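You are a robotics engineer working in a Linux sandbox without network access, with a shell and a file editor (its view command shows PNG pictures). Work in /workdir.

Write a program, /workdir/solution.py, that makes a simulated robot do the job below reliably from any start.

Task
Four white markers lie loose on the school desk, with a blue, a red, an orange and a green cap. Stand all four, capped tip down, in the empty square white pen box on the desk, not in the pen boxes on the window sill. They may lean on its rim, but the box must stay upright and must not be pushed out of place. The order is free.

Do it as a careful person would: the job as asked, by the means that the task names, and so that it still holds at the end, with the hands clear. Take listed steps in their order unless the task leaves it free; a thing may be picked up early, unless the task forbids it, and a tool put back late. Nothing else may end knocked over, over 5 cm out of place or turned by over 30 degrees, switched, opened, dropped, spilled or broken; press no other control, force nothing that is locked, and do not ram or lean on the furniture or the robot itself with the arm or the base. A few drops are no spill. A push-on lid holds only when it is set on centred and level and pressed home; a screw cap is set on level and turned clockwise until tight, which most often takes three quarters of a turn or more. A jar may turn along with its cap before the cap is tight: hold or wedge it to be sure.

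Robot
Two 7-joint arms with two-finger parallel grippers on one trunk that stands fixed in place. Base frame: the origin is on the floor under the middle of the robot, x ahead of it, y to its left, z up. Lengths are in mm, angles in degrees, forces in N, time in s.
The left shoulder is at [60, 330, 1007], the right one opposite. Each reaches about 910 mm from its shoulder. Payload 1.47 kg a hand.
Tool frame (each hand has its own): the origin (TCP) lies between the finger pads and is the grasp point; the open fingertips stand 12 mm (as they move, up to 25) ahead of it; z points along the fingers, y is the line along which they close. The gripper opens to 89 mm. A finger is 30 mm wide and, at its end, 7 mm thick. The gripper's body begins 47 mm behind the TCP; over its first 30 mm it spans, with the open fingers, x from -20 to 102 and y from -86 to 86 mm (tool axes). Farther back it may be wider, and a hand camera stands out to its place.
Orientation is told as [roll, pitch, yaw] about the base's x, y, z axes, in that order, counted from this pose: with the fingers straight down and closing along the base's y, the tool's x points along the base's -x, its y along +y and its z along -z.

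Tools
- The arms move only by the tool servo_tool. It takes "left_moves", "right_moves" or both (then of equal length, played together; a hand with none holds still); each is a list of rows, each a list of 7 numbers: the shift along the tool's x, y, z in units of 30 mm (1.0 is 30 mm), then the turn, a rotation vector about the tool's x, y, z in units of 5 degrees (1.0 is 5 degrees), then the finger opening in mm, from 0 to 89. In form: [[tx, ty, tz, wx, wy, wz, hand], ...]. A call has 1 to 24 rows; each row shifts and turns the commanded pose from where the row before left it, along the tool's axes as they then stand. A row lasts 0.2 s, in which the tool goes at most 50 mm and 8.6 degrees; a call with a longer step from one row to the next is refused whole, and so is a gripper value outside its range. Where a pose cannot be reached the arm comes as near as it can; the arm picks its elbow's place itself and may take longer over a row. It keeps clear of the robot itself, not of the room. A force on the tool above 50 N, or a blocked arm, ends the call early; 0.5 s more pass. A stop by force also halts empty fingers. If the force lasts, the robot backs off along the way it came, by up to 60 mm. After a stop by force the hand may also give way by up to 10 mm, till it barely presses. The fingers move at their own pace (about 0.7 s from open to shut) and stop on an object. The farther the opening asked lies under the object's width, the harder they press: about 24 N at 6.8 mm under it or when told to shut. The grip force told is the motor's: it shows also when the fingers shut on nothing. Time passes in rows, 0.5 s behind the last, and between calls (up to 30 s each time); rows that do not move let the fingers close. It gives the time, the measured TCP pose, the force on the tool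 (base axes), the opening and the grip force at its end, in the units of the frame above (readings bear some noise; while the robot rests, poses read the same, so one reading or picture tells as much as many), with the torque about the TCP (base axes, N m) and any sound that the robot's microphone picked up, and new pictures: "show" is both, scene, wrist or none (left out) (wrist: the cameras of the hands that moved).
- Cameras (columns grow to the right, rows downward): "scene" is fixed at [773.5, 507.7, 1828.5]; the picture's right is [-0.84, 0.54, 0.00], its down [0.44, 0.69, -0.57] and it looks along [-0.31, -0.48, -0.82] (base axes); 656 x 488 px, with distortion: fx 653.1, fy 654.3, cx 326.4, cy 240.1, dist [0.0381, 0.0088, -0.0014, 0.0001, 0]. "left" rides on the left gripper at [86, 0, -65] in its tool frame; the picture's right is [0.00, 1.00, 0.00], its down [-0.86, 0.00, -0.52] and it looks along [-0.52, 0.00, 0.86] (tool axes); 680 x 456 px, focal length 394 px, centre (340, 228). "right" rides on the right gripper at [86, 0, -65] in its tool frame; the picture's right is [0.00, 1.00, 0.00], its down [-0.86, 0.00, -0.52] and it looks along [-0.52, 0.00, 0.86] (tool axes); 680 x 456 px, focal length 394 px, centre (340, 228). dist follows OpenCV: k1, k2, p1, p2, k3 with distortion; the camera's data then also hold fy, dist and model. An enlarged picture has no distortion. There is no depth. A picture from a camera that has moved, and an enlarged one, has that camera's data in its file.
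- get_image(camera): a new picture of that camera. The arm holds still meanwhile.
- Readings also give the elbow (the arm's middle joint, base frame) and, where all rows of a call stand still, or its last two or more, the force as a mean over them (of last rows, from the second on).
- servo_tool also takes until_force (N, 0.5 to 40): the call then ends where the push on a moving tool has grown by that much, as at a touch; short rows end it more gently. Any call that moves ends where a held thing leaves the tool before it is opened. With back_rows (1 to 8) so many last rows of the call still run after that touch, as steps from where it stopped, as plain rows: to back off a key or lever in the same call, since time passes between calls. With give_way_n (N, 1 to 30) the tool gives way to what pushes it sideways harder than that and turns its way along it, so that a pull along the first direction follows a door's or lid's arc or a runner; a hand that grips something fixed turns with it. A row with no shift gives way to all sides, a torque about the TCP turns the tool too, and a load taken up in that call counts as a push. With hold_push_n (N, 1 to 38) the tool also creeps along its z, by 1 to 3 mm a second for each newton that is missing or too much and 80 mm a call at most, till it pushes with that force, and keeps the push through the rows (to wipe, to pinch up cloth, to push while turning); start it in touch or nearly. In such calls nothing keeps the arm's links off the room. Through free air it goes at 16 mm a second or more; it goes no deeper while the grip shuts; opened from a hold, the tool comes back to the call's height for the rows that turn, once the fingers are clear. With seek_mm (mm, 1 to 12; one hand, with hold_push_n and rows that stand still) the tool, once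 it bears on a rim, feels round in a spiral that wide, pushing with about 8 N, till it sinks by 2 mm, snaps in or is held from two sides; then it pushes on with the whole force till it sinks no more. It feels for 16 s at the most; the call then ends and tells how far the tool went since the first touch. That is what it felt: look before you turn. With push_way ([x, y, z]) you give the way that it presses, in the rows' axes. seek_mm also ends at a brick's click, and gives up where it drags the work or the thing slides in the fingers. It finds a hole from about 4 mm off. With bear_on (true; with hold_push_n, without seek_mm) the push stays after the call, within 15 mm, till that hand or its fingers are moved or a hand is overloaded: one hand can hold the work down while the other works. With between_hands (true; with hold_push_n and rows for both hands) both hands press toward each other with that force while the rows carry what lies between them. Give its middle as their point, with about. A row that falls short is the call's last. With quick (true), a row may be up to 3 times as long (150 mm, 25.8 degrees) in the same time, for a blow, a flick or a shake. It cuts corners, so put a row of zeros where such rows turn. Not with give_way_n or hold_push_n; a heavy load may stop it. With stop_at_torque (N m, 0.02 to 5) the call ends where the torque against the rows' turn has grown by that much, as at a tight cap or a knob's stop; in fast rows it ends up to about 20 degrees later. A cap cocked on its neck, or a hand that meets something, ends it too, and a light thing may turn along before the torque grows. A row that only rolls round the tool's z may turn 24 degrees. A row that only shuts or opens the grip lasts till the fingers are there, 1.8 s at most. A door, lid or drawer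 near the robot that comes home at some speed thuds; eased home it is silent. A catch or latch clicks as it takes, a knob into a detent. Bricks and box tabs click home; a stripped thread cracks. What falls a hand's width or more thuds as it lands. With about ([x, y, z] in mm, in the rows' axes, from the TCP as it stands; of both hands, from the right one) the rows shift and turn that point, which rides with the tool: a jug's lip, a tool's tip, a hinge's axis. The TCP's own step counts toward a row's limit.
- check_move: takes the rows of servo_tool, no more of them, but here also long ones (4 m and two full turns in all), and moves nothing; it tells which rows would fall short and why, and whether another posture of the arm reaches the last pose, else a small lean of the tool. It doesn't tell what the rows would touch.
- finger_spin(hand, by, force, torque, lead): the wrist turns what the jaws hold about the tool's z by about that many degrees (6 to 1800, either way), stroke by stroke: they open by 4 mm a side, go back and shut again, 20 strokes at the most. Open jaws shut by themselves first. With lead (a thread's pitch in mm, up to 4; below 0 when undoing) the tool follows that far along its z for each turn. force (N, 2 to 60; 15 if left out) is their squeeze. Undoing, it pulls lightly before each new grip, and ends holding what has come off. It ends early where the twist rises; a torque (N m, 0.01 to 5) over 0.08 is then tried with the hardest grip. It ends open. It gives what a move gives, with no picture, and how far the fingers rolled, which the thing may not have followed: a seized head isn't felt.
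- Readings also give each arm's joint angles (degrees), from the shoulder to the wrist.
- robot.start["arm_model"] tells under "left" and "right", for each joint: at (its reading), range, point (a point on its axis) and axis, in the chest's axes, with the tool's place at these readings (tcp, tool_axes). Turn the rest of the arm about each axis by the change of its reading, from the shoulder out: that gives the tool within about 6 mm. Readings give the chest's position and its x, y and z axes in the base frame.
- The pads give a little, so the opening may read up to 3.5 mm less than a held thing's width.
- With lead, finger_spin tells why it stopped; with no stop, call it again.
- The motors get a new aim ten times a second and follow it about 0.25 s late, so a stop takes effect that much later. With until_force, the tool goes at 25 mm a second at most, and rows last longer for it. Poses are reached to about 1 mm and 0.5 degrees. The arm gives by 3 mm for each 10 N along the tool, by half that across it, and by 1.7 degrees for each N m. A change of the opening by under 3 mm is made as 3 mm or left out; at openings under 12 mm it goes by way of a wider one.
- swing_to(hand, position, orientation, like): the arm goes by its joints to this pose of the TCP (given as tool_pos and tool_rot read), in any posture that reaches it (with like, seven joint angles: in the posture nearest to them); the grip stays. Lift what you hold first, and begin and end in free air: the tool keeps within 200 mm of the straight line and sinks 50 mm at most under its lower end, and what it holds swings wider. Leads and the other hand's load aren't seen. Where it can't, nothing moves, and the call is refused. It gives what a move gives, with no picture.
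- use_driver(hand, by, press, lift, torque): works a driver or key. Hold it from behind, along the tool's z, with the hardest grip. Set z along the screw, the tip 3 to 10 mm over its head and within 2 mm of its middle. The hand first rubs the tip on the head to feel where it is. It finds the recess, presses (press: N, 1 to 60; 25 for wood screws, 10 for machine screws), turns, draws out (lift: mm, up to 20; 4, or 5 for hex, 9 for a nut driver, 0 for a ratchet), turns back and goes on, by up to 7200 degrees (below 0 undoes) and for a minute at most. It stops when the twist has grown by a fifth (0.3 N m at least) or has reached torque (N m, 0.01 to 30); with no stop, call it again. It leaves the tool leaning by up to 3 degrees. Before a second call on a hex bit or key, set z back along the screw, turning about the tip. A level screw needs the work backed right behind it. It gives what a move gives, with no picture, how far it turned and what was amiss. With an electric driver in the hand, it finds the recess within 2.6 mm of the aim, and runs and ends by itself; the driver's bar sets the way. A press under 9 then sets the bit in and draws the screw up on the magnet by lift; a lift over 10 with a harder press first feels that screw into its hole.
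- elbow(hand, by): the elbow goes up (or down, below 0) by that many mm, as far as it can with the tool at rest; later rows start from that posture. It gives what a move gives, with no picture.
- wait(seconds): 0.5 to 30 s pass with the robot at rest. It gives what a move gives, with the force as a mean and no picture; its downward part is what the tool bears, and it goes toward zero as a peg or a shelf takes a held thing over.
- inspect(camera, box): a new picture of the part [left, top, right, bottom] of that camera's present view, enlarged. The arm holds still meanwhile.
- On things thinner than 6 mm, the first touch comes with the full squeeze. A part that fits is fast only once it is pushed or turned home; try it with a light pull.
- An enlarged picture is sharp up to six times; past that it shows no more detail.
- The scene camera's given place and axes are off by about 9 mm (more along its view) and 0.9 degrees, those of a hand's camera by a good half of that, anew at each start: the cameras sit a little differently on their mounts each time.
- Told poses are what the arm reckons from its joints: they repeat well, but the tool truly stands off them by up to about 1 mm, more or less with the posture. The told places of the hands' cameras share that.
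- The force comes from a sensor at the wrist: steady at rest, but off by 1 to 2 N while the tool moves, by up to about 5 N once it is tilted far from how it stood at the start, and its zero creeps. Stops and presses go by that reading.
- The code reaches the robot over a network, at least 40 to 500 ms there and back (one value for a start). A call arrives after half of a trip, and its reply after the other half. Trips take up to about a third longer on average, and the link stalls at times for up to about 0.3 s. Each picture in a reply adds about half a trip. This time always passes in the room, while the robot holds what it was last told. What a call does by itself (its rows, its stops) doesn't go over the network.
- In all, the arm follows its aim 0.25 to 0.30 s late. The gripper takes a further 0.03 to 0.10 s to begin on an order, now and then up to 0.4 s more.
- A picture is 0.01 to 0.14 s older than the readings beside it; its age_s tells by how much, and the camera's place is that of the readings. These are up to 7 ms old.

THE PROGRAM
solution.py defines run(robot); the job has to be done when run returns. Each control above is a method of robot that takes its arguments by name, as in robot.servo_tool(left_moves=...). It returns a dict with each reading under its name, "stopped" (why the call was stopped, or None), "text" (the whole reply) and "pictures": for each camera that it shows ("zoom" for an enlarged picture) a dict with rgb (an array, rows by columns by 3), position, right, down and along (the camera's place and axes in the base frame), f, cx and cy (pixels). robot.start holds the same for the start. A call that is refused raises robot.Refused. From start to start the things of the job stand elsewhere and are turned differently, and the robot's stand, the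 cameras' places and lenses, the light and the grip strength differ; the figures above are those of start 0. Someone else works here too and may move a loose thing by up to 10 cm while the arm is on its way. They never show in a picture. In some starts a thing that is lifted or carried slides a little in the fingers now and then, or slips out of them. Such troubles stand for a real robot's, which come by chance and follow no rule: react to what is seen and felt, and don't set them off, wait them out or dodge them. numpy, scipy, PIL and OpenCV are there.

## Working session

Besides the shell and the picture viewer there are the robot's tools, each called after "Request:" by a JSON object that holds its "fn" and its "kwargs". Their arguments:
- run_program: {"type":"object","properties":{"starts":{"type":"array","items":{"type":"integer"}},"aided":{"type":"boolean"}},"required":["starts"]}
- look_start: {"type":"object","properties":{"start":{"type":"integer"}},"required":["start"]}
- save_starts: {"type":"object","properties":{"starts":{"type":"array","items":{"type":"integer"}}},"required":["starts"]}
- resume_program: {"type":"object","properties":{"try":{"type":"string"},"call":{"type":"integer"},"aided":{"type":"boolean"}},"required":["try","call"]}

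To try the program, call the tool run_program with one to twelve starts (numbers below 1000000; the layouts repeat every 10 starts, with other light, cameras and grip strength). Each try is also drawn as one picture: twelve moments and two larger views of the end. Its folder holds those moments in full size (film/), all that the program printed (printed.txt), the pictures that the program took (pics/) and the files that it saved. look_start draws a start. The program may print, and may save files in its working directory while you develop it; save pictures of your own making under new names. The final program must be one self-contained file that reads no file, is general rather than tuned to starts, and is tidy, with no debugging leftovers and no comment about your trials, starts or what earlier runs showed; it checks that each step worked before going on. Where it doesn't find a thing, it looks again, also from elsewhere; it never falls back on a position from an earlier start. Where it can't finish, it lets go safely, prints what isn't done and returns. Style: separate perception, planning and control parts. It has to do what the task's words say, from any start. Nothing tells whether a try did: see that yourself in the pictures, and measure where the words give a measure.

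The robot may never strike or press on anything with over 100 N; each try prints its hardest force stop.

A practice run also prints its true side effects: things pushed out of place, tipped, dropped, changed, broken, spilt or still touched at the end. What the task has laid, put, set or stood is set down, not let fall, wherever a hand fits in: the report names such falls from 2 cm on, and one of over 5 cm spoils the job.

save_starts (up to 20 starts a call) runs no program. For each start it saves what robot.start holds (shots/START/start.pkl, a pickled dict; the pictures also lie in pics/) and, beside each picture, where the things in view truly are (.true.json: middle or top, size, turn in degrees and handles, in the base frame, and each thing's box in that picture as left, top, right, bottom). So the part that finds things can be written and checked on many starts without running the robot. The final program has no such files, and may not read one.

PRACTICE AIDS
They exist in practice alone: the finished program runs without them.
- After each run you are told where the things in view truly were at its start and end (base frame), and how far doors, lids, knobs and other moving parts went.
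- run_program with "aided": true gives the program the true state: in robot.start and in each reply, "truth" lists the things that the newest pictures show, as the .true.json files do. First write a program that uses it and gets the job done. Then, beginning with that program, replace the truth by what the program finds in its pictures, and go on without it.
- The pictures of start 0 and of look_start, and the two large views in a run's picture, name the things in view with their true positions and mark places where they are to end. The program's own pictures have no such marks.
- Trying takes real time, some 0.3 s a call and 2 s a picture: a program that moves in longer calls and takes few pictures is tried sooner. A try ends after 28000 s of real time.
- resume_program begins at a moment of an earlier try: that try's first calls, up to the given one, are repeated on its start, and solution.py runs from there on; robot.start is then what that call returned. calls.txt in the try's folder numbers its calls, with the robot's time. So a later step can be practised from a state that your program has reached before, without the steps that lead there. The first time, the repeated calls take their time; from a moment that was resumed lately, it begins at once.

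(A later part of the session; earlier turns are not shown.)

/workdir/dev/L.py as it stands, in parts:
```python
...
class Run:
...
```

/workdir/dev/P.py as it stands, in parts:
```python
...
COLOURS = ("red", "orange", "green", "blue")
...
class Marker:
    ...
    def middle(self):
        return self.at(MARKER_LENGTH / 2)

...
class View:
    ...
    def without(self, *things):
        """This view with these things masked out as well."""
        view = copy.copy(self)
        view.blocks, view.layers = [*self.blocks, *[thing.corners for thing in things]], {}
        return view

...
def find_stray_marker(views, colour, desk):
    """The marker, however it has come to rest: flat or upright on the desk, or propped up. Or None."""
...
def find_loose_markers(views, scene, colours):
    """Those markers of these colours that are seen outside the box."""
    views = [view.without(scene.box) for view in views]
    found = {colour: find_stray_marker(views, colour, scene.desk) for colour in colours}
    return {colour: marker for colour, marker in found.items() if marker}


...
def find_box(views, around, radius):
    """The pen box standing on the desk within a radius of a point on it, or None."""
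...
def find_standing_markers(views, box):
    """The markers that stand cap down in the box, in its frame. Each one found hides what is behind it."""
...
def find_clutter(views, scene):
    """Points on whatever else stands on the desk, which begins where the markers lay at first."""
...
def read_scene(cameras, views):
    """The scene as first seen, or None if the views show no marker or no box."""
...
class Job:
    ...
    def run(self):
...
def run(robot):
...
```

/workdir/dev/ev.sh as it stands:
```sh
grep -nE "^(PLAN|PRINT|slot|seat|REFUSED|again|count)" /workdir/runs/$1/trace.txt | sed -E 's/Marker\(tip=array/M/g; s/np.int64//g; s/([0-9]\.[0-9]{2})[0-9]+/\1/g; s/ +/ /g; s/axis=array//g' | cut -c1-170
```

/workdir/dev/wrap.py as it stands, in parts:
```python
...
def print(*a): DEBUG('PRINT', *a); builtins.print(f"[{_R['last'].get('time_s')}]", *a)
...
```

```bash
cd /workdir; cat src/c_plan.py
```

```text
# ======================================================================================
# Planning
# ======================================================================================

GRIP = 9.0                 # from the marker's tail to the middle of the pads
FINGER_GAP = 2.5           # left between the fingertips and the desk
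PICK_OPENING, FREE_OPENING, WIDE_OPENING = 36.0, 26.0, 89.0
NEAR = 25.0                # over the grasp, where the fingertips are still clear of the marker
CARRY_HEIGHT = 155.0       # of the tip: over the box and the markers in it
LIFTS = (17, 0), (37, 3), (CARRY_HEIGHT - MARKER_RADIUS, 8)  # of the tip while turning, and its cost
ENOUGH, AMPLE = 5.0, 14.0  # an arm's reserve along a path, see ArmModel.follow

# Places in the box as [tip x, y, tail x, y], for a box that turns a side or a corner to the robot.
# All lean away from the robot and the far ones come first, which leaves room for the fingers.
SIDE_ON_SLOTS = np.array([[5, 15, 28, 25], [5, -15, 28, -25], [-19, -13, 4, -26], [-19, 13, 4, 26],
                          [2, 0, 28, 0], [-20, 0, 4, 0]], float)
CORNER_ON_SLOTS = np.array([[11, -11, 27, -27], [3, 21, 29, 24], [-21, -3, -24, -29], [-3, 3, 16, -16],
                            [-16, 16, 2, -2]], float)
SPARE_SLOTS = np.array([[*tip, *tip + lean] for tip in grid(*[(-18, 0, 18)] * 2) for lean in grid(*[(-12, 0, 12)] * 2)])


def fill(path, step, angle_step):
    """The path with poses put in between, so that no step is longer than these."""
    return [path[0]] + [pose for a, b in zip(path, path[1:]) for pose in a.way_to(b, step, angle_step)]


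class Obstacles:
    """The desk, and the things on it as balls [x, y, z, radius]."""

    def __init__(self, balls, desk):
        self.balls, self.desk = balls, desk

    def clearance(self, path, opening, held=()):
        """How near the hand and the markers supposed in it come to anything along a path."""
        blocks = hand_blocks(opening)
        body = block_corners(blocks[FINGER_BLOCKS:]).reshape(-1, 3)
        least = 50.0
        for pose in fill(path, 12, 8):
            least = min(least, pose.to_base(body)[:, 2].min() - self.desk - 5)
            points = pose.to_local(self.balls[:, :3])
            outside = np.maximum(np.maximum(blocks[:, :1] - points, points - blocks[:, 1:]), 0)
            gaps = [np.sqrt((outside ** 2).sum(-1).min(0))]
            gaps += [marker.distance(points) - MARKER_RADIUS for marker in held]
            least = min(least, (np.array(gaps) - self.balls[:, 3]).min())
        return least


def obstacles_in(scene, colour):
    """Everything known around a loose marker, but for the marker itself and what touches it."""
    box, own = scene.box.pose, scene.loose[colour]
    markers = [marker for marker in scene.loose.values() if marker is not own]
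    markers += [marker.to_base(box) for marker in scene.standing]
    wall = grid([BOX_HALF - 1], np.linspace(1 - BOX_HALF, BOX_HALF - 1, 8), np.linspace(9, BOX_HEIGHT - 1, 10))
    others = np.reshape(scene.bumps + scene.clutter, (-1, 3))
    others = others[(own.distance(others) > MARKER_RADIUS + 4) & (own.distance(others) < 250)]
    groups = [(box.to_base(wall @ turn(UP, yaw)), 1.0) for yaw in (0, 90, 180, 270)] + [(others, 2.0)]
    groups += [(marker.at(np.linspace(6, MARKER_LENGTH - 6, 16)), MARKER_RADIUS) for marker in markers]
    return Obstacles(np.vstack([np.c_[points, np.full(len(points), radius)] for points, radius in groups]), scene.desk)


class ArmModel:
    """One arm's kinematics, for many postures (rows of joint angles) at once."""

    def __init__(self, hand, model, chest):
        self.side, self.chest = SIDE[hand], chest
        self.at = np.array(model["at"])
        self.low, self.high = np.array(model["range"]).T
        self.points, self.axes = chest.to_base(np.array(model["point"])), unit(model["axis"]) @ chest.axes.T
        self.tool = Pose(chest.to_base(np.array(model["tcp"])), chest.axes @ np.array(model["tool_axes"]).T)
        self.seeds = grid(np.arange(-165, 166, 30), [-35, 35], np.arange(-160, 161, 40), [110], [0], [90], [-90, 90])

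    def ready(self, axes):
        """A pose high up and near the body, where the arm is free to change its posture."""
        return Pose(self.chest.to_base(np.array([400.0, 240.0 * self.side, 60.0])), axes)

    def forward(self, postures):
        """The tool's places and axes, and the joints' points and axes."""
        turns, shifts = np.tile(np.eye(3), (len(postures), 1, 1)), np.zeros((len(postures), 3))
        points, axes = [], []
        for point, axis, angles in zip(self.points, self.axes, (postures - self.at).T):
            points.append(turns @ point + shifts)
            axes.append(turns @ axis)
            turns = turns @ Rotation.from_rotvec(np.outer(angles, axis), degrees=True).as_matrix()
            shifts = points[-1] - turns @ point
        return turns @ self.tool.place + shifts, turns @ self.tool.axes, np.stack(points, 1), np.stack(axes, 1)

    def solve(self, postures, pose, rounds):
        """Take the tool toward a pose with the least joint motion. Gives postures, misses, joint points."""
        for left in range(rounds, -1, -1):
            places, turns, points, axes = self.forward(postures)
            errors = np.c_[(pose.place - places) / 300,
                           Rotation.from_matrix(pose.axes @ turns.transpose(0, 2, 1)).as_rotvec()]
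            if not left:
                return postures, 300 * np.linalg.norm(errors, axis=1), points
            effect = np.concatenate([np.cross(axes, places[:, None] - points) / 300, axes], -1)
            weights = np.linalg.solve(effect.transpose(0, 2, 1) @ effect + 1e-3 * np.eye(6), errors[..., None])
            change = np.degrees(effect @ weights)[..., 0]
            change *= np.minimum(1, 20 / (np.abs(change).max(1, keepdims=True) + 1e-9))
            postures = np.clip(postures + change, self.low, self.high)

    def postures(self, pose):
        """Various postures that reach a pose with the elbow up."""
        postures, misses, points = self.solve(self.seeds, pose, 20)
        postures = postures[(misses < 1) & (self.chest.to_local(points[:, 3])[:, 2] > 100)]
        return postures[np.unique(postures // 10, axis=0, return_index=True)[1]]

    def follow(self, postures, path):
        """The postures at a path's end, and each one's least reserve on the way.

        The reserve, roughly in degrees, runs out at a joint's limit, out of reach, where the
        joints would have to race, and where the elbow or wrist comes low or crosses the body.
        """
        reserves = np.full(len(postures), 30.0)
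        for pose in fill(path, 40, 10)[1:]:
            if not (reserves > 0).any():
                break
            before = postures
            postures, misses, points = self.solve(postures, pose, 3)
            elbow, wrist = self.chest.to_local(points[:, 3]), points[:, 5]
            reserves = np.min([reserves, np.minimum(postures - self.low, self.high - postures).min(1),
                               30 - 15 * misses, 40 - np.abs(postures - before).max(1),
                               elbow[:, 2] / 4, (elbow[:, 1] * self.side - 150) / 4,
                               (wrist[:, 2] - pose.place[2] + 50) / 2], axis=0)
        return postures, reserves

    def starts(self, path):
        """Postures at the ready pose from which to follow a path, those at its end, and the reserves."""
        ready = self.ready(path[0].axes)
        postures = self.postures(ready)
        return postures, *self.follow(postures, [ready, *path])


# ---- Poses to look from ----

def camera_pose(eye, target, down):
    """The tool pose that puts the hand's camera at `eye`, looking at `target`."""
    along = unit(target - eye)
    right = unit(np.cross(down, along))
    axes = np.column_stack([right, np.cross(along, right), along]) @ CAMERA_AXES.T
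    return Pose(eye - axes @ CAMERA_PLACE, axes)


def survey_poses(model, wider):
    """Views of the space ahead of the robot; the wider ones take in its sides and far end."""
    side, middle = model.side, model.chest.to_base(np.array([620.0, 0.0, -290.0]))
    if wider:
        return [camera_pose(middle + [-200, 270 * side, 400], middle + [-40, 270 * side, 0], heading(0)),
                camera_pose(middle + [-120, 120 * side, 400], middle + [200, 100 * side, 0], heading(0))]
    return [camera_pose(middle + [-170, 110 * side, 400], middle, heading(0)),
            camera_pose(middle + [-70, 30 * side, 380], middle, heading(65 * side))]


def overhead_poses(model, box):
    """Two views down into the box."""
    return [camera_pose(box.foot + heading(bearing * model.side) * distance + UP * 320, box.foot + [70, 0, 80],
                        heading(80 * model.side)) for bearing, distance in ((120, 120), (180, 35))]


def watching_pose(model, box, other_path=()):
    """A pose from which a hand sees the box from its own side, clear of the other hand's path."""
    def clearance(pose):
        corners = pose.to_base(block_corners(hand_blocks(WIDE_OPENING)).reshape(-1, 3))
        balls = np.c_[corners, np.zeros(len(corners))]
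        return Obstacles(balls, box.foot[2] - 100).clearance(other_path, PICK_OPENING) if other_path else 50.0

    poses = [camera_pose(box.foot + heading(bearing * model.side) * distance + UP * height, box.foot + UP * 120,
                         heading(down * model.side))
             for distance, height in ((265, 290), (340, 320)) for bearing in (120, 105, 135) for down in (20, 50)]
    for pose in sorted(poses, key=lambda pose: -min(clearance(pose), 45.0)):
        if (model.starts([pose])[2] > ENOUGH).any():
            return pose
    return None


# ---- Grasping, carrying and inserting ----

def tool_for(held, marker, toward):
    """The tool pose that puts the held marker onto `marker`, the fingers pointing about `toward`."""
    def frame(axis, ahead):
        ahead = unit(ahead - axis * (ahead @ axis))
        return np.column_stack([ahead, np.cross(axis, ahead), axis])

    axes = frame(marker.axis, toward) @ frame(held.axis, np.cross([0, 1, 0], held.axis)).T
    return Pose(marker.tip - axes @ held.tip, axes)


def grasp_of(marker, desk, grip, pitch, aside=0.0):
    """How a marker sits in a hand that comes from above, pitched so, and stays just short of the desk."""
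    room = marker.at(MARKER_LENGTH - grip)[2] - desk - FINGER_GAP - 15 * abs(np.sin(np.radians(pitch)))
    reach = min(room / np.cos(np.radians(pitch)), 10.0)
    depth = fingertip_ahead(2 * MARKER_RADIUS) - reach
    tips, axes = in_hand(np.array([[grip, aside, depth, marker.rise + pitch]]))
    return Marker(tips[0], axes[0])


def descent(held, marker):
    """Poses from which the whole marker is seen, just over it, and around it."""
    grasp = tool_for(held, marker, -UP if marker.rise < 89 else heading(0))
    hover = marker.at(95.0) - grasp.axes @ (CAMERA_PLACE + 270 * CAMERA_AXES[:, 2])
    hover[2] = max(hover[2], grasp.place[2] + 130)
    return [Pose(hover, grasp.axes), grasp.shifted(UP * NEAR), grasp]


@dataclass
class Carry:
    """A way to a goal pose: up, then tilting and spinning with the tip at one height, then on.

    The marker's point at `pivot` goes straight. The spans tell during which parts of the way the
    marker tilts and spins.
    """
    goal: Pose
    height: float
    pivot: float
    spans: tuple
    long_way: bool

    def way(self, held, start):
        change = self.goal.axes @ start.axes.T
        tilt = turn_between(change.T @ UP, UP)
        spin = yaw_of((change @ tilt.T)[:, 0])
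        spin -= np.copysign(360, spin) * self.long_way
        tilt, point = Rotation.from_matrix(tilt).as_rotvec(), held.at(self.pivot)
        way = []
        for t in np.linspace(0, 1, int(np.hypot(spin, np.degrees(np.linalg.norm(tilt))) / 5) + 2):
            axes = (turn(UP, spin * ramp(t, *self.spans[1]))
                    @ Rotation.from_rotvec(tilt * ramp(t, *self.spans[0])).as_matrix() @ start.axes)
            place = (1 - t) * start.to_base(point) + t * self.goal.to_base(point) - axes @ point
            way.append(Pose(np.r_[place[:2], self.height - (axes @ held.tip)[2]], axes))
        return way + [self.goal]


TOGETHER, TILT_FIRST, SPIN_FIRST = ((0, 1), (0, 1)), ((0, 0.7), (0.3, 1)), ((0.3, 1), (0, 0.7))


@dataclass
class Insertion:
    """Tool poses that stand a held marker in the box, and the marker as it will stand there."""
    over: Pose
    entered: Pose
    leaning: Pose
    seated: Pose
    marker: Marker
    slot: tuple
    bearing: float

    @property
    def path(self):
        return [self.over, self.entered, self.leaning, self.seated]


def insertion(box, held, slot, bearing):
    """The marker enters upright near the middle, and leans toward its slot on the way down."""
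    tips, axes = standing(slot[None])
    marker = Marker(tips[0], axes[0])

    def tool(tip, axis):
        return tool_for(held, Marker(np.array(tip), axis).to_base(box.pose), heading(bearing))

    return Insertion(tool([*0.6 * slot[:2], CARRY_HEIGHT], UP), tool([*0.6 * slot[:2], 72], UP),
                     tool(marker.tip + 16 * UP, marker.axis), tool(marker.tip, marker.axis),
                     marker, tuple(slot), bearing)


def retreat(pose):
    """Back off a released marker along the fingers, then up."""
    back = -pose.axes[:, 2]
    return [pose.shifted(30 * back + 8 * UP), pose.shifted(60 * back + 110 * UP)]


def insertions(scene, hand, held, colour, liked_bearing=None):
    """Ways to stand a held marker in the box: the usual ones that have room, then all by their room."""
    slots, ahead = SIDE_ON_SLOTS, scene.box.yaw
    if abs(ahead) > 22.5:
        slots, ahead = CORNER_ON_SLOTS * np.tile([1, np.sign(ahead)], 2), ahead - np.copysign(45, ahead)
    liked = ahead / 2 if liked_bearing is None else liked_bearing
    bearings = sorted(SIDE[hand] * np.array([20, 10, -3, -16, -30]), key=lambda bearing: abs(bearing - liked))
    obstacles = obstacles_in(scene, colour)

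    def with_room(slots):
        for slot, bearing in itertools.product(slots, bearings):
            if tuple(slot) not in scene.blocked:
                way = insertion(scene.box, held, slot, bearing)
                yield way, obstacles.clearance([*way.path[:3], way.seated.shifted(7 * UP)], FREE_OPENING, [held])

    yield from (way for way, room in with_room(slots) if room > 0.5)
    yield from (way for way, room in sorted(with_room([*slots, *SPARE_SLOTS]), key=lambda w: -w[1]) if room > -4)


@dataclass
class Approach:
    """A hand's way down to a marker: the postures in which it can end, each with its reserve."""
    hand: str
    held: Marker
    descent: list
    ends: np.ndarray
    reserves: np.ndarray


@dataclass
class Plan:
    """How to take a marker to the box, or else to a spot on the desk where it is easier to take."""
    colour: str
    hand: str
    held: Marker
    descent: list
    carry: Carry
    onward: list
    merit: float
    spot: Marker

    @property
    def path(self):
        return self.descent + self.carry.way(self.held, self.descent[-1]) + self.onward


def approaches(scene, models, colour, grasps):
    """The ways down to a marker that are clear and in reach, for grasps as grasp_of takes them."""
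    marker, obstacles = scene.loose[colour], obstacles_in(scene, colour)
    hands = sorted(HANDS, key=lambda hand: -SIDE[hand] * (marker.middle - scene.box.foot)[1])
    for grasp in grasps:
        held = grasp_of(marker, scene.desk, *grasp)
        down = descent(held, marker)
        for hand in hands if obstacles.clearance(down, PICK_OPENING) > 3 else ():
            _, ends, reserves = models[hand].starts(down)
            good = reserves > ENOUGH
            if good.any():
                yield Approach(hand, held, down, ends[good], reserves[good])


def plan_with(models, colour, approach, carry, onward, cost, spot=None):
    """The plan that goes on from an approach like this, if the arm can follow it."""
    grasp = approach.descent[-1]
    path = [grasp, *carry.way(approach.held, grasp), *onward]
    reserves = np.minimum(approach.reserves, models[approach.hand].follow(approach.ends, path)[1])
    if reserves.max() > ENOUGH:
        yield Plan(colour, approach.hand, approach.held, approach.descent, carry, onward, reserves.max() - cost, spot)


def is_clear(carry, obstacles, approach, droop):
    """Whether a carry touches nothing, even if a marker held by its tail should droop by that much."""
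    held, sag = approach.held, turn([0, 1, 0], -droop)
    pads = held.at(MARKER_LENGTH - GRIP)
    drooped = Marker(pads + sag @ (held.tip - pads), sag @ held.axis)
    way = carry.way(held, approach.descent[-1])
    return (obstacles.clearance(way[:3], 2 * MARKER_RADIUS, [held]) > 1
            and obstacles.clearance(way[min(2, len(way) - 1):], 2 * MARKER_RADIUS, [held, drooped]) > 4)


def plans_to_box(scene, models, colour):
    """Plans that tip the marker upright over the spot where it lay, low ones first."""
    marker, obstacles = scene.loose[colour], obstacles_in(scene, colour)
    pitches, droop = ((0, 0, -8), 35) if marker.rise < 45 else ((-30, 0, -55), 0)
    grasps = zip((GRIP, GRIP + 4, GRIP + 4), pitches)
    options = [(approach, into) for approach in itertools.islice(approaches(scene, models, colour, grasps), 2)
               for into in itertools.islice(insertions(scene, approach.hand, approach.held, colour), 3)]
    for (lift, cost), long_way, spans, (approach, into) in itertools.product(
            LIFTS, (False, True), (TILT_FIRST, TOGETHER, SPIN_FIRST), options):
        if long_way and abs(wrap(into.bearing - yaw_of(marker.axis))) < 100:
            continue
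        for along, pivot in ((110, 0), (110, 110), (85, 0), (85, 85), (60, 0), (60, 60), (35, 35)):
            upright = Marker(np.r_[marker.at(along)[:2], scene.desk + CARRY_HEIGHT], UP)
            goal = tool_for(approach.held, upright, heading(into.bearing))
            carry = Carry(goal, marker.tip[2] + lift, pivot, spans, long_way)
            if is_clear(carry, obstacles, approach, droop):
                yield from plan_with(models, colour, approach, carry, into.path + retreat(into.seated), cost)
                break


def plans_to_desk(scene, models, colour):
    """Plans that take the marker wherever the hand fits, and lay it where there is a plan to the box."""
    marker, obstacles = scene.loose[colour], obstacles_in(scene, colour)
    grasps = [(grip, pitch, aside) for aside in (0, 8, -8) for pitch in (0, -15, 15, -30, 30)
              for grip in (60, 80, 40, 100, 20, 115, GRIP)]
    options = list(itertools.islice(approaches(scene, models, colour, grasps), 4))
    for spot in sorted(scene.spots, key=marker.apart):
        afterwards = replace(scene, loose={**scene.loose, colour: spot})
        if not options or spot.apart(marker) < 20 or not any(plans_to_box(afterwards, models, colour)):
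            continue
        for (lift, cost), long_way, approach in itertools.product(LIFTS, (False, True), options):
            place = tool_for(approach.held, spot, -UP)
            carry = Carry(place.shifted(20 * UP), marker.tip[2] + lift, MARKER_LENGTH / 2, TOGETHER, long_way)
            if (long_way <= (abs(wrap(yaw_of(spot.axis) - yaw_of(marker.axis))) > 100)
                    and obstacles.clearance([carry.goal, place], PICK_OPENING, [approach.held]) > 3
                    and is_clear(carry, obstacles, approach, 0)):
                yield from plan_with(models, colour, approach, carry, [place], cost, spot)


def by_merit(plans):
    """Plans of ample merit as they come; the others once enough have gathered, the best first."""
    waiting = []
    for plan in plans:
        waiting = sorted([*waiting, plan], key=lambda plan: plan.merit)
        if plan.merit > AMPLE or len(waiting) >= 8:
            yield waiting.pop()
    yield from reversed(waiting)
```

```bash
cd /workdir; cat src/d_ctrl.py; cat dev/wrap.py; cat dev/L.py; cat build.sh
```

```text
# ======================================================================================
# Control
# ======================================================================================

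TOUCH = 3.0    # N
ATTEMPTS = 16  # at fetching a marker, for all four together


class Trouble(Exception):
    """A step did not work."""


class Arms:
    """The robot's two hands: their moves along paths of poses, their fingers and their cameras."""

    def __init__(self, robot):
        self.robot, self.readings = robot, robot.start
        chest = Pose(np.array(robot.start["chest position"]), np.array(robot.start["chest axes"]).T)
        self.models = {hand: ArmModel(hand, robot.start["arm_model"][hand], chest) for hand in HANDS}
        self.cameras = {hand: Camera() for hand in HANDS}
        self.openings = dict.fromkeys(HANDS, WIDE_OPENING)

    def pose(self, hand):
        turned = Rotation.from_euler("xyz", self.readings[f"{hand}_tool_rot"], degrees=True)
        return Pose(np.array(self.readings[f"{hand}_tool_pos"]), turned.as_matrix() @ TOOL_DOWN)

    def posture(self, hand):
        return np.array(self.readings[f"{hand}_joint angles"])

    def gap(self, hand):
        return self.readings[f"{hand}_finger_gap"]

    def holds(self, hand):
        return self.openings[hand] == 0 and self.gap(hand) > MARKER_RADIUS

    def view(self, hand, reply=None):
        picture = (reply or self.robot.get_image(camera=hand))["pictures"][hand]
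        blocks = [self.pose(h).to_base(block_corners(hand_blocks(self.gap(h)))) for h in HANDS]
        return View(picture, self.cameras[hand], np.concatenate(blocks))

    def reserve(self, hand, path):
        """The arm's reserve along a path from where it is now."""
        return self.models[hand].follow(self.posture(hand)[None], [self.pose(hand), *path])[1][0]

    def reaches(self, hand, path):
        """Whether the robot itself finds a path in reach."""
        picks = np.unique(np.linspace(0, len(path) - 1, 24).round().astype(int))
        rows = self._rows(hand, [self.pose(hand), *[path[i] for i in picks]])
        return "fall short" not in self.robot.check_move(**{f"{hand}_moves": rows})["text"]

    def _rows(self, hand, path):
        return [[*(a.to_local(b.place) / 30).tolist(),
                 *(Rotation.from_matrix(a.axes.T @ b.axes).as_rotvec(degrees=True) / 5).tolist(),
                 self.openings[hand]] for a, b in zip(path, path[1:])]

    def _servo(self, hand, path, **guard):
        """Run a path of short steps. Gives the reason if it was stopped."""
        rows = self._rows(hand, path)
        for first in range(0, len(rows), 24):
            self.readings = self.robot.servo_tool(**{f"{hand}_moves": rows[first:first + 24]}, **guard)
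            if self.openings[hand] == 0 and not self.holds(hand):
                raise Trouble("the marker is no longer between the fingers")
            if self.readings["stopped"]:
                return self.readings["stopped"]
        return None

    def move(self, hand, path, step=40.0, exactly=True):
        stopped = self._servo(hand, fill([self.pose(hand), *path], step, 8))
        distance, angle = self.pose(hand).apart(path[-1])
        if exactly and (distance > 8 or angle > 4):
            raise Trouble(f"the {hand} hand did not get where it should: {stopped or 'out of reach'}")

    def feel(self, hand, goal, step):
        """Go toward a pose until the hand meets something. Tells whether it did."""
        return bool(self._servo(hand, fill([self.pose(hand), goal], step, 2), until_force=TOUCH))

    def set_fingers(self, hand, opening):
        self.openings[hand] = opening
        self._servo(hand, [self.pose(hand)] * 3)

    def park(self, hand):
        """Lift the empty hand clear of the desk and draw it back toward the body."""
        here, model = self.pose(hand), self.models[hand]
        ready = model.ready(turn_between(here.axes[:, 2], -UP) @ here.axes)
        if here.apart(ready)[0] > 10:
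            self.openings[hand] = max(self.openings[hand], FREE_OPENING)
            raised = here.shifted(UP * max(0.0, ready.place[2] - 140 - here.place[2]))
            self.move(hand, [raised, ready], exactly=False)

    def get_ready(self, hand, path):
        """Take a posture at the ready pose from which to follow a path. Tells whether it worked."""
        self.park(hand)
        self.openings[hand] = WIDE_OPENING
        ready = self.models[hand].ready(path[0].axes)
        if self.reserve(hand, [ready, *path]) > AMPLE and self.reaches(hand, [ready, *path]):
            self.move(hand, [ready])
            return True
        postures, _, reserves = self.models[hand].starts(path)
        merits = reserves - np.abs(postures - self.posture(hand)).max(1) / 60
        angles = Rotation.from_matrix(ready.axes @ TOOL_DOWN).as_euler("xyz", degrees=True)
        for posture in peaks(postures[reserves > 0], merits[reserves > 0], 3, 40):
            try:
                self.readings = self.robot.swing_to(hand=hand, position=ready.place.tolist(),
                                                    orientation=angles.tolist(), like=posture.tolist())
            except self.robot.Refused:
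                continue
            if self.reaches(hand, path):
                return True
        return False

    def views_from(self, hand, poses):
        """Pictures from these poses, if the hand, which has to be high up already, gets to them."""
        views = []
        self.park(OTHER[hand])
        self.openings[hand] = WIDE_OPENING
        if self.reserve(hand, poses) > 0 and self.reaches(hand, poses) or self.get_ready(hand, poses):
            for pose in poses:
                self.move(hand, [pose], exactly=False)
                views.append(self.view(hand))
        return views


class Job:
    """The steps of the job, each checked before the next."""

    def __init__(self, robot):
        self.arms = Arms(robot)
        self.scene, self.plan = None, None
        self.to_do = list(COLOURS)
        self.doubted = None  # the marker that a close-up last failed to show

    # ---- Looking ----

    def survey(self, wider):
        return [view for hand in HANDS
                for view in self.arms.views_from(hand, survey_poses(self.arms.models[hand], wider))]

    def watch(self, hand, other_path=()):
        """Bring a hand to where it sees the box from the side. Tells whether it got there."""
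        pose = watching_pose(self.arms.models[hand], self.scene.box, other_path)
        if pose is None or not self.arms.get_ready(hand, [pose]):
            return False
        self.arms.move(hand, [pose], exactly=False)
        return True

    def look_round(self):
        """Find the desk's height, the markers and the box, and learn the cameras on the way."""
        arms = self.arms
        views = [arms.view(hand, arms.robot.start) for hand in HANDS]
        for wider in (False, True):
            views += self.survey(wider)
            self.scene = read_scene(arms.cameras.values(), views)
            if self.scene:
                views += [arms.view(hand) for hand in reversed(HANDS) if self.watch(hand)]
                self.scene = read_scene(arms.cameras.values(), views) or self.scene
                if len(self.scene.loose) == len(COLOURS):
                    return
        if self.scene is None:
            raise Trouble("the markers and the pen box were not found")

    def locate_box(self, views):
        """Bring the box's place up to date. Tells whether the views show it."""
        old = self.scene.box
        box = find_box(views, old.foot, 130) if views else None
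        if box:
            self.scene.box = Box(box.foot, old.yaw + wrap(box.yaw - old.yaw, 90))
        return box is not None

    def look_into_box(self, first_hand):
        """Count the markers in the box. Those not seen on the desk are done, as far as the count goes.

        Gives the views taken.
        """
        scene, arms, views, found = self.scene, self.arms, [], []
        expected = len(COLOURS) - len(scene.loose)
        for hand in (first_hand, OTHER[first_hand]):
            if len(found) < expected:
                views += arms.views_from(hand, overhead_poses(arms.models[hand], scene.box))
                found = find_standing_markers(views, scene.box)[:expected] if views else []
        DEBUG('count', len(found), expected, [m.tail[:2].round().tolist() for m in found])
        new = len(found) - (len(COLOURS) - len(self.to_do))
        if new >= 0:
            scene.standing = [settled(marker, scene.standing) for marker in found]
            for colour in [colour for colour in self.to_do if colour not in scene.loose][:new]:
                self.to_do.remove(colour)
        return views

    def look_again(self):
        """After trouble: where are the box and the markers still to do, and what else is near them?"""
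        scene, arms = self.scene, self.arms
        views = self.survey(False) + self.survey(True)
        if not self.locate_box(views):
            raise Trouble("the pen box is no longer to be found")
        scene.loose = find_loose_markers(views, scene, self.to_do)
        if scene.blocked or len(scene.loose) < len(self.to_do):
            views += self.look_into_box(HANDS[0])
            scene.loose.update(find_loose_markers(views, scene, set(self.to_do) - set(scene.loose)))
        scene.clutter = find_clutter(views, scene)
        DEBUG('again', len(scene.clutter), {c: (m.middle.round().tolist(), round(m.rise)) for c, m in scene.loose.items()})

    # ---- Handling a marker ----

    def prepare(self):
        """Choose the next marker and a plan for it, and get both hands ready."""
        scene, arms = self.scene, self.arms
        colours = sorted(scene.loose, key=lambda colour: (
            scene.loose[colour].rise < 45, np.linalg.norm(scene.loose[colour].middle - scene.box.foot)))
        scenes = [scene, replace(scene, clutter=[])] if scene.clutter else [scene]
        for known, plans, colour in itertools.product(scenes, (plans_to_box, plans_to_desk), colours):
            for plan in itertools.islice(by_merit(plans(known, arms.models, colour)), 4):
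                for hand in HANDS:
                    arms.park(hand)
                if arms.get_ready(plan.hand, plan.path) and self.watch(OTHER[plan.hand], plan.path):
                    return plan
        raise Trouble("no marker is seen where it can be taken")

    def close_up(self, plan, expected, tolerance):
        """The marker as the hand's own camera shows it, or None if it is not where expected."""
        view = self.arms.view(plan.hand).without(self.scene.box)
        marker, match = fit_marker([view], plan.colour, expected)
        DEBUG('close_up', round(match, 2), round(marker.apart(expected), 1))
        return marker if match > MARKER_SEEN and marker.apart(expected) < tolerance else None

    def grasp(self, plan):
        """Go down to the marker, making sure on the way that nothing has moved, and take hold."""
        scene, arms, hand, colour = self.scene, self.arms, plan.hand, plan.colour
        arms.openings[hand] = PICK_OPENING
        arms.move(hand, plan.descent[:1])
        box = scene.box
        if not self.locate_box([arms.view(OTHER[hand])]) or np.linalg.norm(scene.box.foot - box.foot) > 8:
            raise Trouble("the pen box does not stand where it was seen")
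        marker = self.close_up(plan, scene.loose[colour], 8)
        if marker is None:
            raise Trouble(f"the {colour} marker is not where it was seen")
        confirmed = self.doubted is not None and self.doubted.apart(marker) < 4
        self.doubted = marker

        _, near, grasp = descent(plan.held, marker)
        arms.move(hand, [near], step=25)
        if not confirmed and self.close_up(plan, marker, 6) is None:
            raise Trouble(f"the {colour} marker is no longer under the hand")
        if arms.feel(hand, grasp.shifted(-10 * UP), 2.5):
            met = arms.pose(hand)
            if met.place[2] > grasp.place[2] + 3:
                scene.bumps += list(met.to_base(grid([0], [-22, 22], [fingertip_ahead(PICK_OPENING)])))
                raise Trouble(f"the fingers met something beside the {colour} marker")
            grasp = met.shifted((FINGER_GAP + 0.5) * UP)
        arms.move(hand, [grasp])
        try:
            arms.set_fingers(hand, 0.0)
            if abs(arms.gap(hand) - 2 * MARKER_RADIUS) > 4:
                raise Trouble(f"the fingers did not close on the {colour} marker alone")
            if not (confirmed or plan.spot or self.close_up(plan, plan.held.to_base(arms.pose(hand)), 9)):
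                raise Trouble(f"the fingers did not close on the {colour} marker's tail")
        except Trouble:
            arms.set_fingers(hand, PICK_OPENING)
            raise
        self.doubted = None

    def aim(self, plan):
        """Look at the held marker and the box, and correct until it hangs upright over a slot."""
        scene, arms, hand = self.scene, self.arms, plan.hand
        for _ in range(5):
            views = [arms.view(OTHER[hand]), arms.view(hand)]
            held, match = fit_held_marker(views, plan.colour, arms.pose(hand), GRIP)
            DEBUG('held', round(match, 2), held.tip.round(1), held.axis.round(2))
            if match < HELD_SEEN or not self.locate_box(views[:1]):
                raise Trouble(f"the {plan.colour} marker is not seen in the hand over the box")
            ways = insertions(scene, hand, held, plan.colour, yaw_of(arms.pose(hand).axes[:, 1]) - 90)
            into = next((way for way in itertools.islice(ways, 30) if arms.reserve(hand, way.path) > 0), None)
            if into is None:
                raise Trouble("no free place in the box is in reach as the marker is held")
            DEBUG('slot', np.array(into.slot), into.bearing, [(m.tip[:2].round().tolist(), m.tail[:2].round().tolist()) for m in scene.standing])
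            if held.to_base(arms.pose(hand)).apart(held.to_base(into.over)) < 12:
                return into
            arms.move(hand, [into.over], step=20)
        raise Trouble(f"the {plan.colour} marker does not come to rest over the box")

    def insert(self, plan):
        """Lower the marker until it stands on the box's floor, let go and draw back."""
        scene, arms, hand = self.scene, self.arms, plan.hand
        for _ in range(2):
            into = self.aim(plan)
            arms.move(hand, [into.over])
            touched = (arms.feel(hand, into.entered, 8) or arms.feel(hand, into.leaning, 8)
                       or arms.feel(hand, into.seated.shifted(-12 * UP), 2.5))
            DEBUG('seat', touched, round(arms.pose(hand).place[2] - into.seated.place[2], 1))
            if touched and arms.pose(hand).place[2] < into.seated.place[2] + 12:
                arms.set_fingers(hand, FREE_OPENING)
                scene.standing, scene.blocked = [*scene.standing, into.marker], []
                arms.move(hand, retreat(arms.pose(hand)), step=20, exactly=False)
                return
            scene.blocked.append(into.slot)
            here = arms.pose(hand)
            arms.move(hand, [here.shifted(UP * (into.over.place[2] - here.place[2])), into.over], step=15)
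        raise Trouble(f"the {plan.colour} marker did not go down to the box's floor")

    def set_down(self, hand, pose):
        """Lower the held marker onto the desk at about this pose, and let go."""
        self.arms.feel(hand, pose.shifted(-10 * UP), 2.5)
        self.arms.set_fingers(hand, PICK_OPENING)

    def put_back(self, plan):
        """Carry the held marker back the way it came and set it down where it was."""
        arms, hand, grasp = self.arms, plan.hand, plan.descent[-1]
        way = plan.carry.way(plan.held, grasp)
        nearest = min(range(len(way)), key=lambda i: arms.pose(hand).apart(way[i])[0])
        arms.move(hand, way[nearest::-1], step=25, exactly=False)
        self.set_down(hand, grasp)

    def next_marker(self):
        """Take one marker to the box, or to a spot from where it can be taken there."""
        scene, arms = self.scene, self.arms
        plan = self.plan = self.prepare()
        DEBUG('PLAN', plan.colour, plan.hand, scene.loose[plan.colour], plan.held, plan.spot, plan.carry.height, plan.merit)
        self.grasp(plan)
        self.to_do.sort(key=lambda colour: colour != plan.colour)
        way = plan.carry.way(plan.held, arms.pose(plan.hand))
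        if plan.spot:
            arms.move(plan.hand, way, step=30)
            self.set_down(plan.hand, plan.onward[-1])
            scene.loose[plan.colour] = plan.spot
            return
        arms.move(plan.hand, way + plan.onward[:1], step=30)
        self.insert(plan)
        del scene.loose[plan.colour]
        self.look_into_box(OTHER[plan.hand])
        if plan.colour in self.to_do:
            raise Trouble(f"the {plan.colour} marker is not seen standing in the box")

    def let_go(self):
        """Set down what is held and draw both hands back."""
        if self.plan and self.arms.holds(self.plan.hand):
            try:
                self.put_back(self.plan)
            except Trouble as trouble:
                print(f"While putting a marker back: {trouble}.")
        for hand in HANDS:
            self.arms.park(hand)

    def run(self):
        self.look_round()
        for _ in range(ATTEMPTS):
            try:
                self.next_marker()
            except Trouble as trouble:
                print(f"Looking again: {trouble}.")
                self.let_go()
                self.look_again()
                if not self.scene.loose:
                    return
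            if not self.to_do:
                return


def run(robot):
    job = Job(robot)
    try:
        job.run()
    except (Trouble, robot.Refused) as trouble:
        print(f"Giving up: {trouble}.")
    job.let_go()
    if job.to_do:
        print(f"Not done: these markers are not seen standing in the pen box: {', '.join(job.to_do)}.")
    else:
        print("All four markers stand cap down in the pen box.")


# ---- dev wrapper ----
import pickle, builtins, time, traceback
_T = open('trace.txt', 'w'); _LOG = []; _R = {}
def DEBUG(*a): builtins.print(*a, file=_T, flush=True)
def print(*a): DEBUG('PRINT', *a); builtins.print(f"[{_R['last'].get('time_s')}]", *a)
class _Robot:
    def __init__(s, r): s._r = r; s.start = r.start; s.Refused = r.Refused; _R['last'] = r.start; s.n = 0; _LOG.append(('start', {}, r.start, r.start, []))
    def __getattr__(s, name):
        def call(**k):
            st = [f.name for f in traceback.extract_stack()[:-1]]; st = st[len(st) - st[::-1].index('run'):]
            try: r = getattr(s._r, name)(**k)
            except s.Refused as e: DEBUG('REFUSED', name, e); raise
            s.n += 1
            if 'time_s' in r: _R['last'] = r
            _LOG.append((name, k, r, _R['last'], st))
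            h = k.get('hand') or k.get('camera') or ('left' if 'left_moves' in k else 'right')
            t = f"{s.n} {'/'.join(x for x in st if not x.startswith(('_', '<')))} {name[:5]} {h}"
            if name == 'check_move': t += ' ' + r['text'][:200]
            elif h + '_tool_pos' in r:
                t += f" t{r['time_s']} p{r[h+'_tool_pos']} r{r[h+'_tool_rot']} q{[round(a) for a in r[h+'_joint angles']]} g{r[h+'_finger_gap']} F{r[h+'_ft_force']} {(r['stopped'] or '')[:70]}"
            DEBUG(t); return r
        return call
_run = run
def run(robot):
    try: _run(_Robot(robot))
    finally: pickle.dump(_LOG, open('log.pkl', 'wb'))
import sys,pickle,time; sys.path.insert(0,'/workdir/dev')
from P import *
import P
def tool(last,h): return Pose(np.array(last[h+'_tool_pos']),Rotation.from_euler('xyz',last[h+'_tool_rot'],degrees=True).as_matrix()@TOOL_DOWN)
class Run:
    def __init__(s,run):
        s.L=pickle.load(open(f'/workdir/runs/{run}/log.pkl','rb')); s.cams={h:Camera() for h in HANDS}; s.D=[]
        for i,(name,k,r,last,st) in enumerate(s.L):
            if name in('start','get_image','inspect'):
                for h in (HANDS if name=='start' else [k['camera']]):
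                    if h=='scene': continue
                    pic=r['pictures']['zoom' if name=='inspect' else h]
                    s.D.append(dict(i=i,cam=h,st='/'.join(st),last=last,truth=r.get('truth'),v=View(pic,s.cams[h],np.concatenate([tool(last,x).to_base(block_corners(hand_blocks(last[x+'_finger_gap']))) for x in HANDS]))))
        V=[d['v'] for d in s.D if d['i']==0 or d['st'].startswith('look_round')]
        s.scene=read_scene(s.cams.values(),V)
    def at(s,i): return [d for d in s.D if d['i']==i][0]
def tmarkers(d): return [t for t in d['truth'] if t['name']=='marker']
def tbox(d):
    b=[t for t in d['truth'] if t['name']=='white pen box']
    return b[0] if b else None
def draw(im,v,m,col=(0,255,0),k=1,o=(0,0)):
    eye=v.pose.place; side=unit(np.cross(m.axis,eye-m.tip))
    for a,b,r in((0,43,8.1),(43,129,7.6)):
        pts=np.array([m.at(a)+side*r,m.at(b)+side*r,m.at(b)-side*r,m.at(a)-side*r])
        cv2.polylines(im,[(((v.project(pts)+.5-o)*k-.5)*16).astype(np.int32)],True,col,1,cv2.LINE_AA,4)
def bgr(v): return v.rgb[:,:,::-1].copy()
def sheet(ims,cols,name='/workdir/dev/m.png',w=None):
    if w: ims=[cv2.resize(i,(w,int(w*i.shape[0]/i.shape[1])),interpolation=cv2.INTER_AREA) for i in ims]
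    ims=list(ims)
    while len(ims)%cols: ims.append(0*ims[0])
    cv2.imwrite(name,np.vstack([np.hstack(ims[i:i+cols]) for i in range(0,len(ims),cols)]))
#!/bin/sh
cd /workdir
cat src/a_head.py src/b_perc.py src/c_plan.py src/d_ctrl.py > dev/P.py
if [ "$1" = dev ]; then cat dev/P.py dev/wrap.py > solution.py; else grep -v '^ *DEBUG(' dev/P.py > solution.py; fi
python3 -m py_compile solution.py && wc -l solution.py
```

```bash
cd /workdir/dev; ls ../runs | tail -30; free -m; df -h /workdir | tail -1; sh ev.sh 011_start42; tail -3 ../runs/011_start47/trace.txt; ls ../runs/011_start47 ../runs/011_start41
```

```text
009_start23
009_start24
009_start25
009_start26
009_start27
009_start28
009_start29
009_start8
010_start14
010_start23
010_start24
010_start25
010_start29
010_start30
010_start31
010_start33
010_start35
010_start36
011_start35
011_start37
011_start38
011_start39
011_start40
011_start41
011_start42
011_start43
011_start44
011_start45
011_start46
011_start47
               total        used        free      shared  buff/cache   available
Mem:            3984         369        3403          13         437        3614
Swap:              0           0           0
/dev/vda        252G  5.9G   76G   8% /
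29:PLAN blue left M([580.76, 22.95, 727.74]), ([0.05, 0.99 , 0. ])) M([120. , 0. , 19.26]), ([-1., -0., -0.])) None 744.74 19.17
47:slot [ 5. 15. 28. 25.] -3 []
52:seat True 3.4
61:count 1 1 [[34.0, 30.0]]
68:PLAN red left M([491.31, 15.30, 727.74]), ([ 0.98, -0.18, 0. ])) M([120. , 0. , 19.26]), ([-1., -0., -0.])) None 744.74 23.19
86:slot [ 5. -15. 28. -25.] -3 [([5.0, 15.0], [33.0, 30.0])]
91:seat True 3.3
106:count 1 2 [[33.0, 28.0]]
107:PRINT Looking again: the red marker is not seen standing in the box.
138:count 2 2 [[34.0, 29.0], [34.0, -32.0]]
139:again 1371 {'orange': ([555.0, -66.0, 728.0], 0), 'green': ([558.0, -192.0, 728.0], 0)}
146:PLAN orange right M([491.99, -51.90, 727.74]), ([ 0.97, -0.21, 0. ])) M([120. , 0. , 19.26]), ([-1., -0., -0.])) None 744.74 22.55
164:slot [-19. -13. 4. -26.] 3 [([5.0, 15.0], [34.0, 29.0]), ([7.0, -14.0], [34.0, -32.0])]
169:seat True 2.4
186:count 1 3 [[33.0, 30.0]]
187:PRINT Looking again: the orange marker is not seen standing in the box.
218:count 3 3 [[33.0, 30.0], [35.0, -31.0], [17.0, -30.0]]
219:again 1271 {'green': ([557.0, -192.0, 728.0], 0)}
226:PLAN green right M([ 496.35, -213.54, 727.74]), ([0.94, 0.33, 0. ])) M([120. , 0. , 19.26]), ([-1., -0., -0.])) None 744.74 21.52
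244:slot [-19. 13. 4. 26.] -10 [([5.0, 15.0], [33.0, 30.0]), ([7.0, -14.0], [35.0, -31.0]), ([-19.0, -13.0], [17.0, -30.0])]
249:seat True 2.8
258:count 4 4 [[17.0, 30.0], [34.0, 30.0], [17.0, -31.0], [34.0, -32.0]]
260:PRINT All four markers stand cap down in the pen box.
56 look_again/survey/views_from/view get_i right
57 look_again/survey/views_from/move servo right t96.4 p[594.1, -117.7, 1064.8] r[2.8, -7.2, -0.4] q[145, -32, -102, 85, -34, 80, -137] g88.9 F[0.3, -0.3, 0.3] 
58 look_again/survey/views_from/view get_i right
../runs/011_start41:
pics
printed.txt
solution.py
trace.txt

../runs/011_start47:
calls.txt
film
film.png
pics
printed.txt
solution.py
trace.txt
```

```bash
cd /workdir/dev; cat ../runs/011_start47/printed.txt; cat ../runs/011_start41/printed.txt; cat > f1.py <<'E'
from L import *
import resource,tracemalloc
def rss(): return resource.getrusage(resource.RUSAGE_SELF).ru_maxrss//1024
print('import',rss())
R=Run('011_start42'); print('loaded+read_scene',rss())
V=[d['v'] for d in R.D if d['st'].startswith('look_again/survey')][:8]
for d in R.D: d['v'].layers.clear() if hasattr(d['v'],'layers') else 0
sc=R.scene
tracemalloc.start()
def step(n,f):
    tracemalloc.reset_peak(); t=time.process_time(); r=f(); c,p=tracemalloc.get_traced_memory(); print(n,'cur',c>>20,'peak',p>>20,'rss',rss(),'t',round(time.process_time()-t,1)); return r
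step('box',lambda:find_box(V,sc.box.foot,130))
sc.loose=step('loose',lambda:find_loose_markers(V,sc,['orange','green','red','blue']))
step('clutter',lambda:find_clutter(V,sc))
V=[d['v'] for d in R.D if d['i']==0 or d['st'].startswith('look_round')]
step('read',lambda:read_scene(R.cams.values(),V))
V=[d['v'] for d in R.D if 'look_into_box' in d['st']][:4]
step('standing',lambda:find_standing_markers(V,sc.box))
E
python3 f1.py
```

```text
[65.9] Looking again: the red marker is no longer under the hand.
[61.3] Looking again: the blue marker is no longer under the hand.
import 90
loaded+read_scene 584
box cur 167 peak 170 rss 584 t 1.0
loose cur 167 peak 864 rss 1047 t 29.6
clutter cur 168 peak 352 rss 1047 t 5.2
read cur 481 peak 568 rss 1047 t 15.9
standing cur 604 peak 685 rss 1047 t 3.3
```

```bash
cd /workdir/dev; cat > f2.py <<'E'
from L import *
import resource,tracemalloc
R=Run('011_start42')
V=[d['v'] for d in R.D if d['i']==0 or d['st'].startswith('look_round')]
for v in V[:8]: print(sum(l.nbytes for l in v.layers.values())>>20, list(v.layers))
V=[d['v'].without(R.scene.box) for d in R.D if d['st'].startswith('look_again/survey')][:8]
rm=P.rough_match
N=[]
def f(views,c,t,a): N.append((c,len(views),len(t))); return rm(views,c,t,a)
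P.rough_match=f
for c in COLOURS:
    t=time.process_time(); N.clear(); m=P.find_stray_marker(V,c,R.scene.desk); print(c,m and m.middle.round(),round(time.process_time()-t,1),len(N),max(n[2] for n in N),sum(n[2] for n in N))
for v in V[:8]: print(sum(l.nbytes for l in v.layers.values())>>20, list(v.layers))
import cProfile,pstats
cProfile.run("P.find_stray_marker(V,'orange',R.scene.desk)",'/tmp/p'); pstats.Stats('/tmp/p').sort_stats('cumtime').print_stats(16)
E
python3 f2.py | cut -c1-330; cat /sys/fs/cgroup/memory.max /sys/fs/cgroup/memory.events 2>/dev/null
```

```text
37 [('open', 0.0), ('colour', 0.0), ('colour', 0.8), ('red', 0.0), ('red', 2.0), ('white', 0.0), ('colour', 2), ('colour', 1), ('colour', 0.7), ('colour', 0.6), ('lines', 0.0), ('lines', 1.0), ('orange', 0.0), ('orange', 2.0), ('green', 0.0), ('green', 2.0), ('blue', 0.0), ('blue', 2.0)]
37 [('open', 0.0), ('colour', 0.0), ('colour', 0.8), ('red', 0.0), ('red', 2.0), ('white', 0.0), ('colour', 2), ('colour', 1), ('colour', 0.7), ('colour', 0.6), ('lines', 0.0), ('lines', 1.0), ('orange', 0.0), ('orange', 2.0), ('green', 0.0), ('green', 2.0), ('blue', 0.0), ('blue', 2.0)]
37 [('open', 0.0), ('colour', 0.0), ('colour', 0.8), ('red', 0.0), ('red', 2.0), ('white', 0.0), ('colour', 2), ('colour', 1), ('colour', 0.7), ('colour', 0.6), ('lines', 0.0), ('lines', 1.0), ('orange', 0.0), ('orange', 2.0), ('green', 0.0), ('green', 2.0), ('blue', 0.0), ('blue', 2.0)]
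37 [('open', 0.0), ('colour', 0.0), ('colour', 0.8), ('red', 0.0), ('red', 2.0), ('white', 0.0), ('colour', 2), ('colour', 1), ('colour', 0.7), ('colour', 0.6), ('lines', 0.0), ('lines', 1.0), ('orange', 0.0), ('orange', 2.0), ('green', 0.0), ('green', 2.0), ('blue', 0.0), ('blue', 2.0)]
37 [('open', 0.0), ('colour', 0.0), ('colour', 0.8), ('red', 0.0), ('red', 2.0), ('white', 0.0), ('colour', 2), ('colour', 0.7), ('colour', 0.6), ('lines', 0.0), ('lines', 1.0), ('colour', 1), ('orange', 0.0), ('orange', 2.0), ('green', 0.0), ('green', 2.0), ('blue', 0.0), ('blue', 2.0)]
37 [('open', 0.0), ('colour', 0.0), ('colour', 0.8), ('red', 0.0), ('red', 2.0), ('white', 0.0), ('colour', 2), ('colour', 1), ('colour', 0.7), ('colour', 0.6), ('lines', 0.0), ('lines', 1.0), ('orange', 0.0), ('orange', 2.0), ('green', 0.0), ('green', 2.0), ('blue', 0.0), ('blue', 2.0)]
41 [('open', 0.0), ('colour', 0.0), ('colour', 0.8), ('red', 0.0), ('red', 2.0), ('white', 0.0), ('colour', 2), ('colour', 1), ('colour', 0.7), ('colour', 0.6), ('lines', 0.0), ('lines', 1.0), ('orange', 0.0), ('orange', 2.0), ('colour', 4), ('green', 0.0), ('green', 2.0), ('blue', 0.0), ('blue', 2.0)]
41 [('open', 0.0), ('colour', 0.0), ('colour', 0.8), ('red', 0.0), ('red', 2.0), ('white', 0.0), ('colour', 2), ('colour', 1), ('colour', 0.7), ('colour', 0.6), ('lines', 0.0), ('lines', 1.0), ('orange', 0.0), ('orange', 2.0), ('green', 0.0), ('green', 2.0), ('blue', 0.0), ('blue', 2.0), ('colour', 4)]
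red None 3.6 75 6702 67169
orange [555. -66. 728.] 15.4 90 32911 643558
green [ 557. -192.  728.] 2.5 52 476 5721
blue None 3.0 35 3330 46202
37 [('colour', 0.0), ('colour', 0.8), ('red', 0.0), ('red', 2.0), ('open', 0.0), ('white', 0.0), ('colour', 2), ('colour', 1), ('colour', 0.7), ('colour', 0.6), ('lines', 0.0), ('lines', 1.0), ('orange', 0.0), ('orange', 2.0), ('green', 0.0), ('green', 2.0), ('blue', 0.0), ('blue', 2.0)]
41 [('colour', 0.0), ('colour', 0.8), ('red', 0.0), ('red', 2.0), ('open', 0.0), ('white', 0.0), ('colour', 2), ('colour', 1), ('colour', 0.7), ('colour', 0.6), ('lines', 0.0), ('lines', 1.0), ('orange', 0.0), ('orange', 2.0), ('colour', 4), ('green', 0.0), ('green', 2.0), ('blue', 0.0), ('blue', 2.0)]
37 [('colour', 0.0), ('colour', 0.8), ('red', 0.0), ('red', 2.0), ('open', 0.0), ('white', 0.0), ('colour', 2), ('colour', 1), ('colour', 0.7), ('colour', 0.6), ('lines', 0.0), ('lines', 1.0), ('orange', 0.0), ('orange', 2.0), ('green', 0.0), ('green', 2.0), ('blue', 0.0), ('blue', 2.0)]
37 [('colour', 0.0), ('colour', 0.8), ('red', 0.0), ('red', 2.0), ('open', 0.0), ('white', 0.0), ('colour', 2), ('colour', 1), ('colour', 0.7), ('colour', 0.6), ('lines', 0.0), ('lines', 1.0), ('orange', 0.0), ('orange', 2.0), ('green', 0.0), ('green', 2.0), ('blue', 0.0), ('blue', 2.0)]
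37 [('colour', 0.0), ('colour', 0.8), ('red', 0.0), ('red', 2.0), ('open', 0.0), ('white', 0.0), ('colour', 2), ('colour', 1), ('colour', 0.7), ('colour', 0.6), ('lines', 0.0), ('lines', 1.0), ('orange', 0.0), ('orange', 2.0), ('green', 0.0), ('green', 2.0), ('blue', 0.0), ('blue', 2.0)]
37 [('colour', 0.0), ('colour', 0.8), ('red', 0.0), ('red', 2.0), ('open', 0.0), ('white', 0.0), ('colour', 2), ('colour', 1), ('colour', 0.7), ('colour', 0.6), ('lines', 0.0), ('lines', 1.0), ('orange', 0.0), ('orange', 2.0), ('green', 0.0), ('green', 2.0), ('blue', 0.0), ('blue', 2.0)]
37 [('colour', 0.0), ('colour', 0.8), ('red', 0.0), ('red', 2.0), ('open', 0.0), ('white', 0.0), ('colour', 2), ('colour', 1), ('colour', 0.7), ('colour', 0.6), ('lines', 0.0), ('lines', 1.0), ('orange', 0.0), ('orange', 2.0), ('green', 0.0), ('green', 2.0), ('blue', 0.0), ('blue', 2.0)]
37 [('colour', 0.0), ('colour', 0.8), ('red', 0.0), ('red', 2.0), ('open', 0.0), ('white', 0.0), ('colour', 2), ('colour', 1), ('colour', 0.7), ('colour', 0.6), ('lines', 0.0), ('lines', 1.0), ('orange', 0.0), ('orange', 2.0), ('green', 0.0), ('green', 2.0), ('blue', 0.0), ('blue', 2.0)]
Sat Dec 26 07:11:09 2026    /tmp/p

         617681 function calls (616721 primitive calls) in 14.533 seconds

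   Ordered by: cumulative time
   List reduced from 164 to 16 due to restriction <16>

   ncalls  tottime  percall  cumtime  percall filename:lineno(function)
        1    0.000    0.000   14.534   14.534 {built-in method builtins.exec}
        1    0.000    0.000   14.534   14.534 <string>:1(<module>)
        1    0.000    0.000   14.534   14.534 /workdir/dev/P.py:559(find_stray_marker)
        2    0.013    0.007   13.323    6.662 /workdir/dev/P.py:549(find_marker)
       88    0.653    0.007   12.241    0.139 /workdir/dev/P.py:533(guess_marker)
      155    0.010    0.000    8.303    0.054 /workdir/dev/P.py:491(marker_edges)
       90    0.001    0.000    7.428    0.083 /workdir/dev/f2.py:9(f)
       90    0.032    0.000    7.427    0.083 /workdir/dev/P.py:500(rough_match)
      624    0.822    0.001    6.405    0.010 /workdir/dev/P.py:341(contrast)
     2792    3.528    0.001    5.611    0.002 /workdir/dev/P.py:268(project)
     1544    0.028    0.000    3.444    0.002 /workdir/dev/P.py:335(share)
       13    0.000    0.000    2.229    0.171 /workdir/dev/P.py:522(fit_marker)
       13    0.001    0.000    2.124    0.163 /workdir/dev/P.py:432(climb)
       65    0.001    0.000    2.120    0.033 /workdir/dev/P.py:524(score)
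     2792    1.814    0.001    1.814    0.001 /workdir/dev/P.py:85(to_local)
    11259    1.778    0.000    1.778    0.000 {method 'reduce' of 'numpy.ufunc' objects}
```

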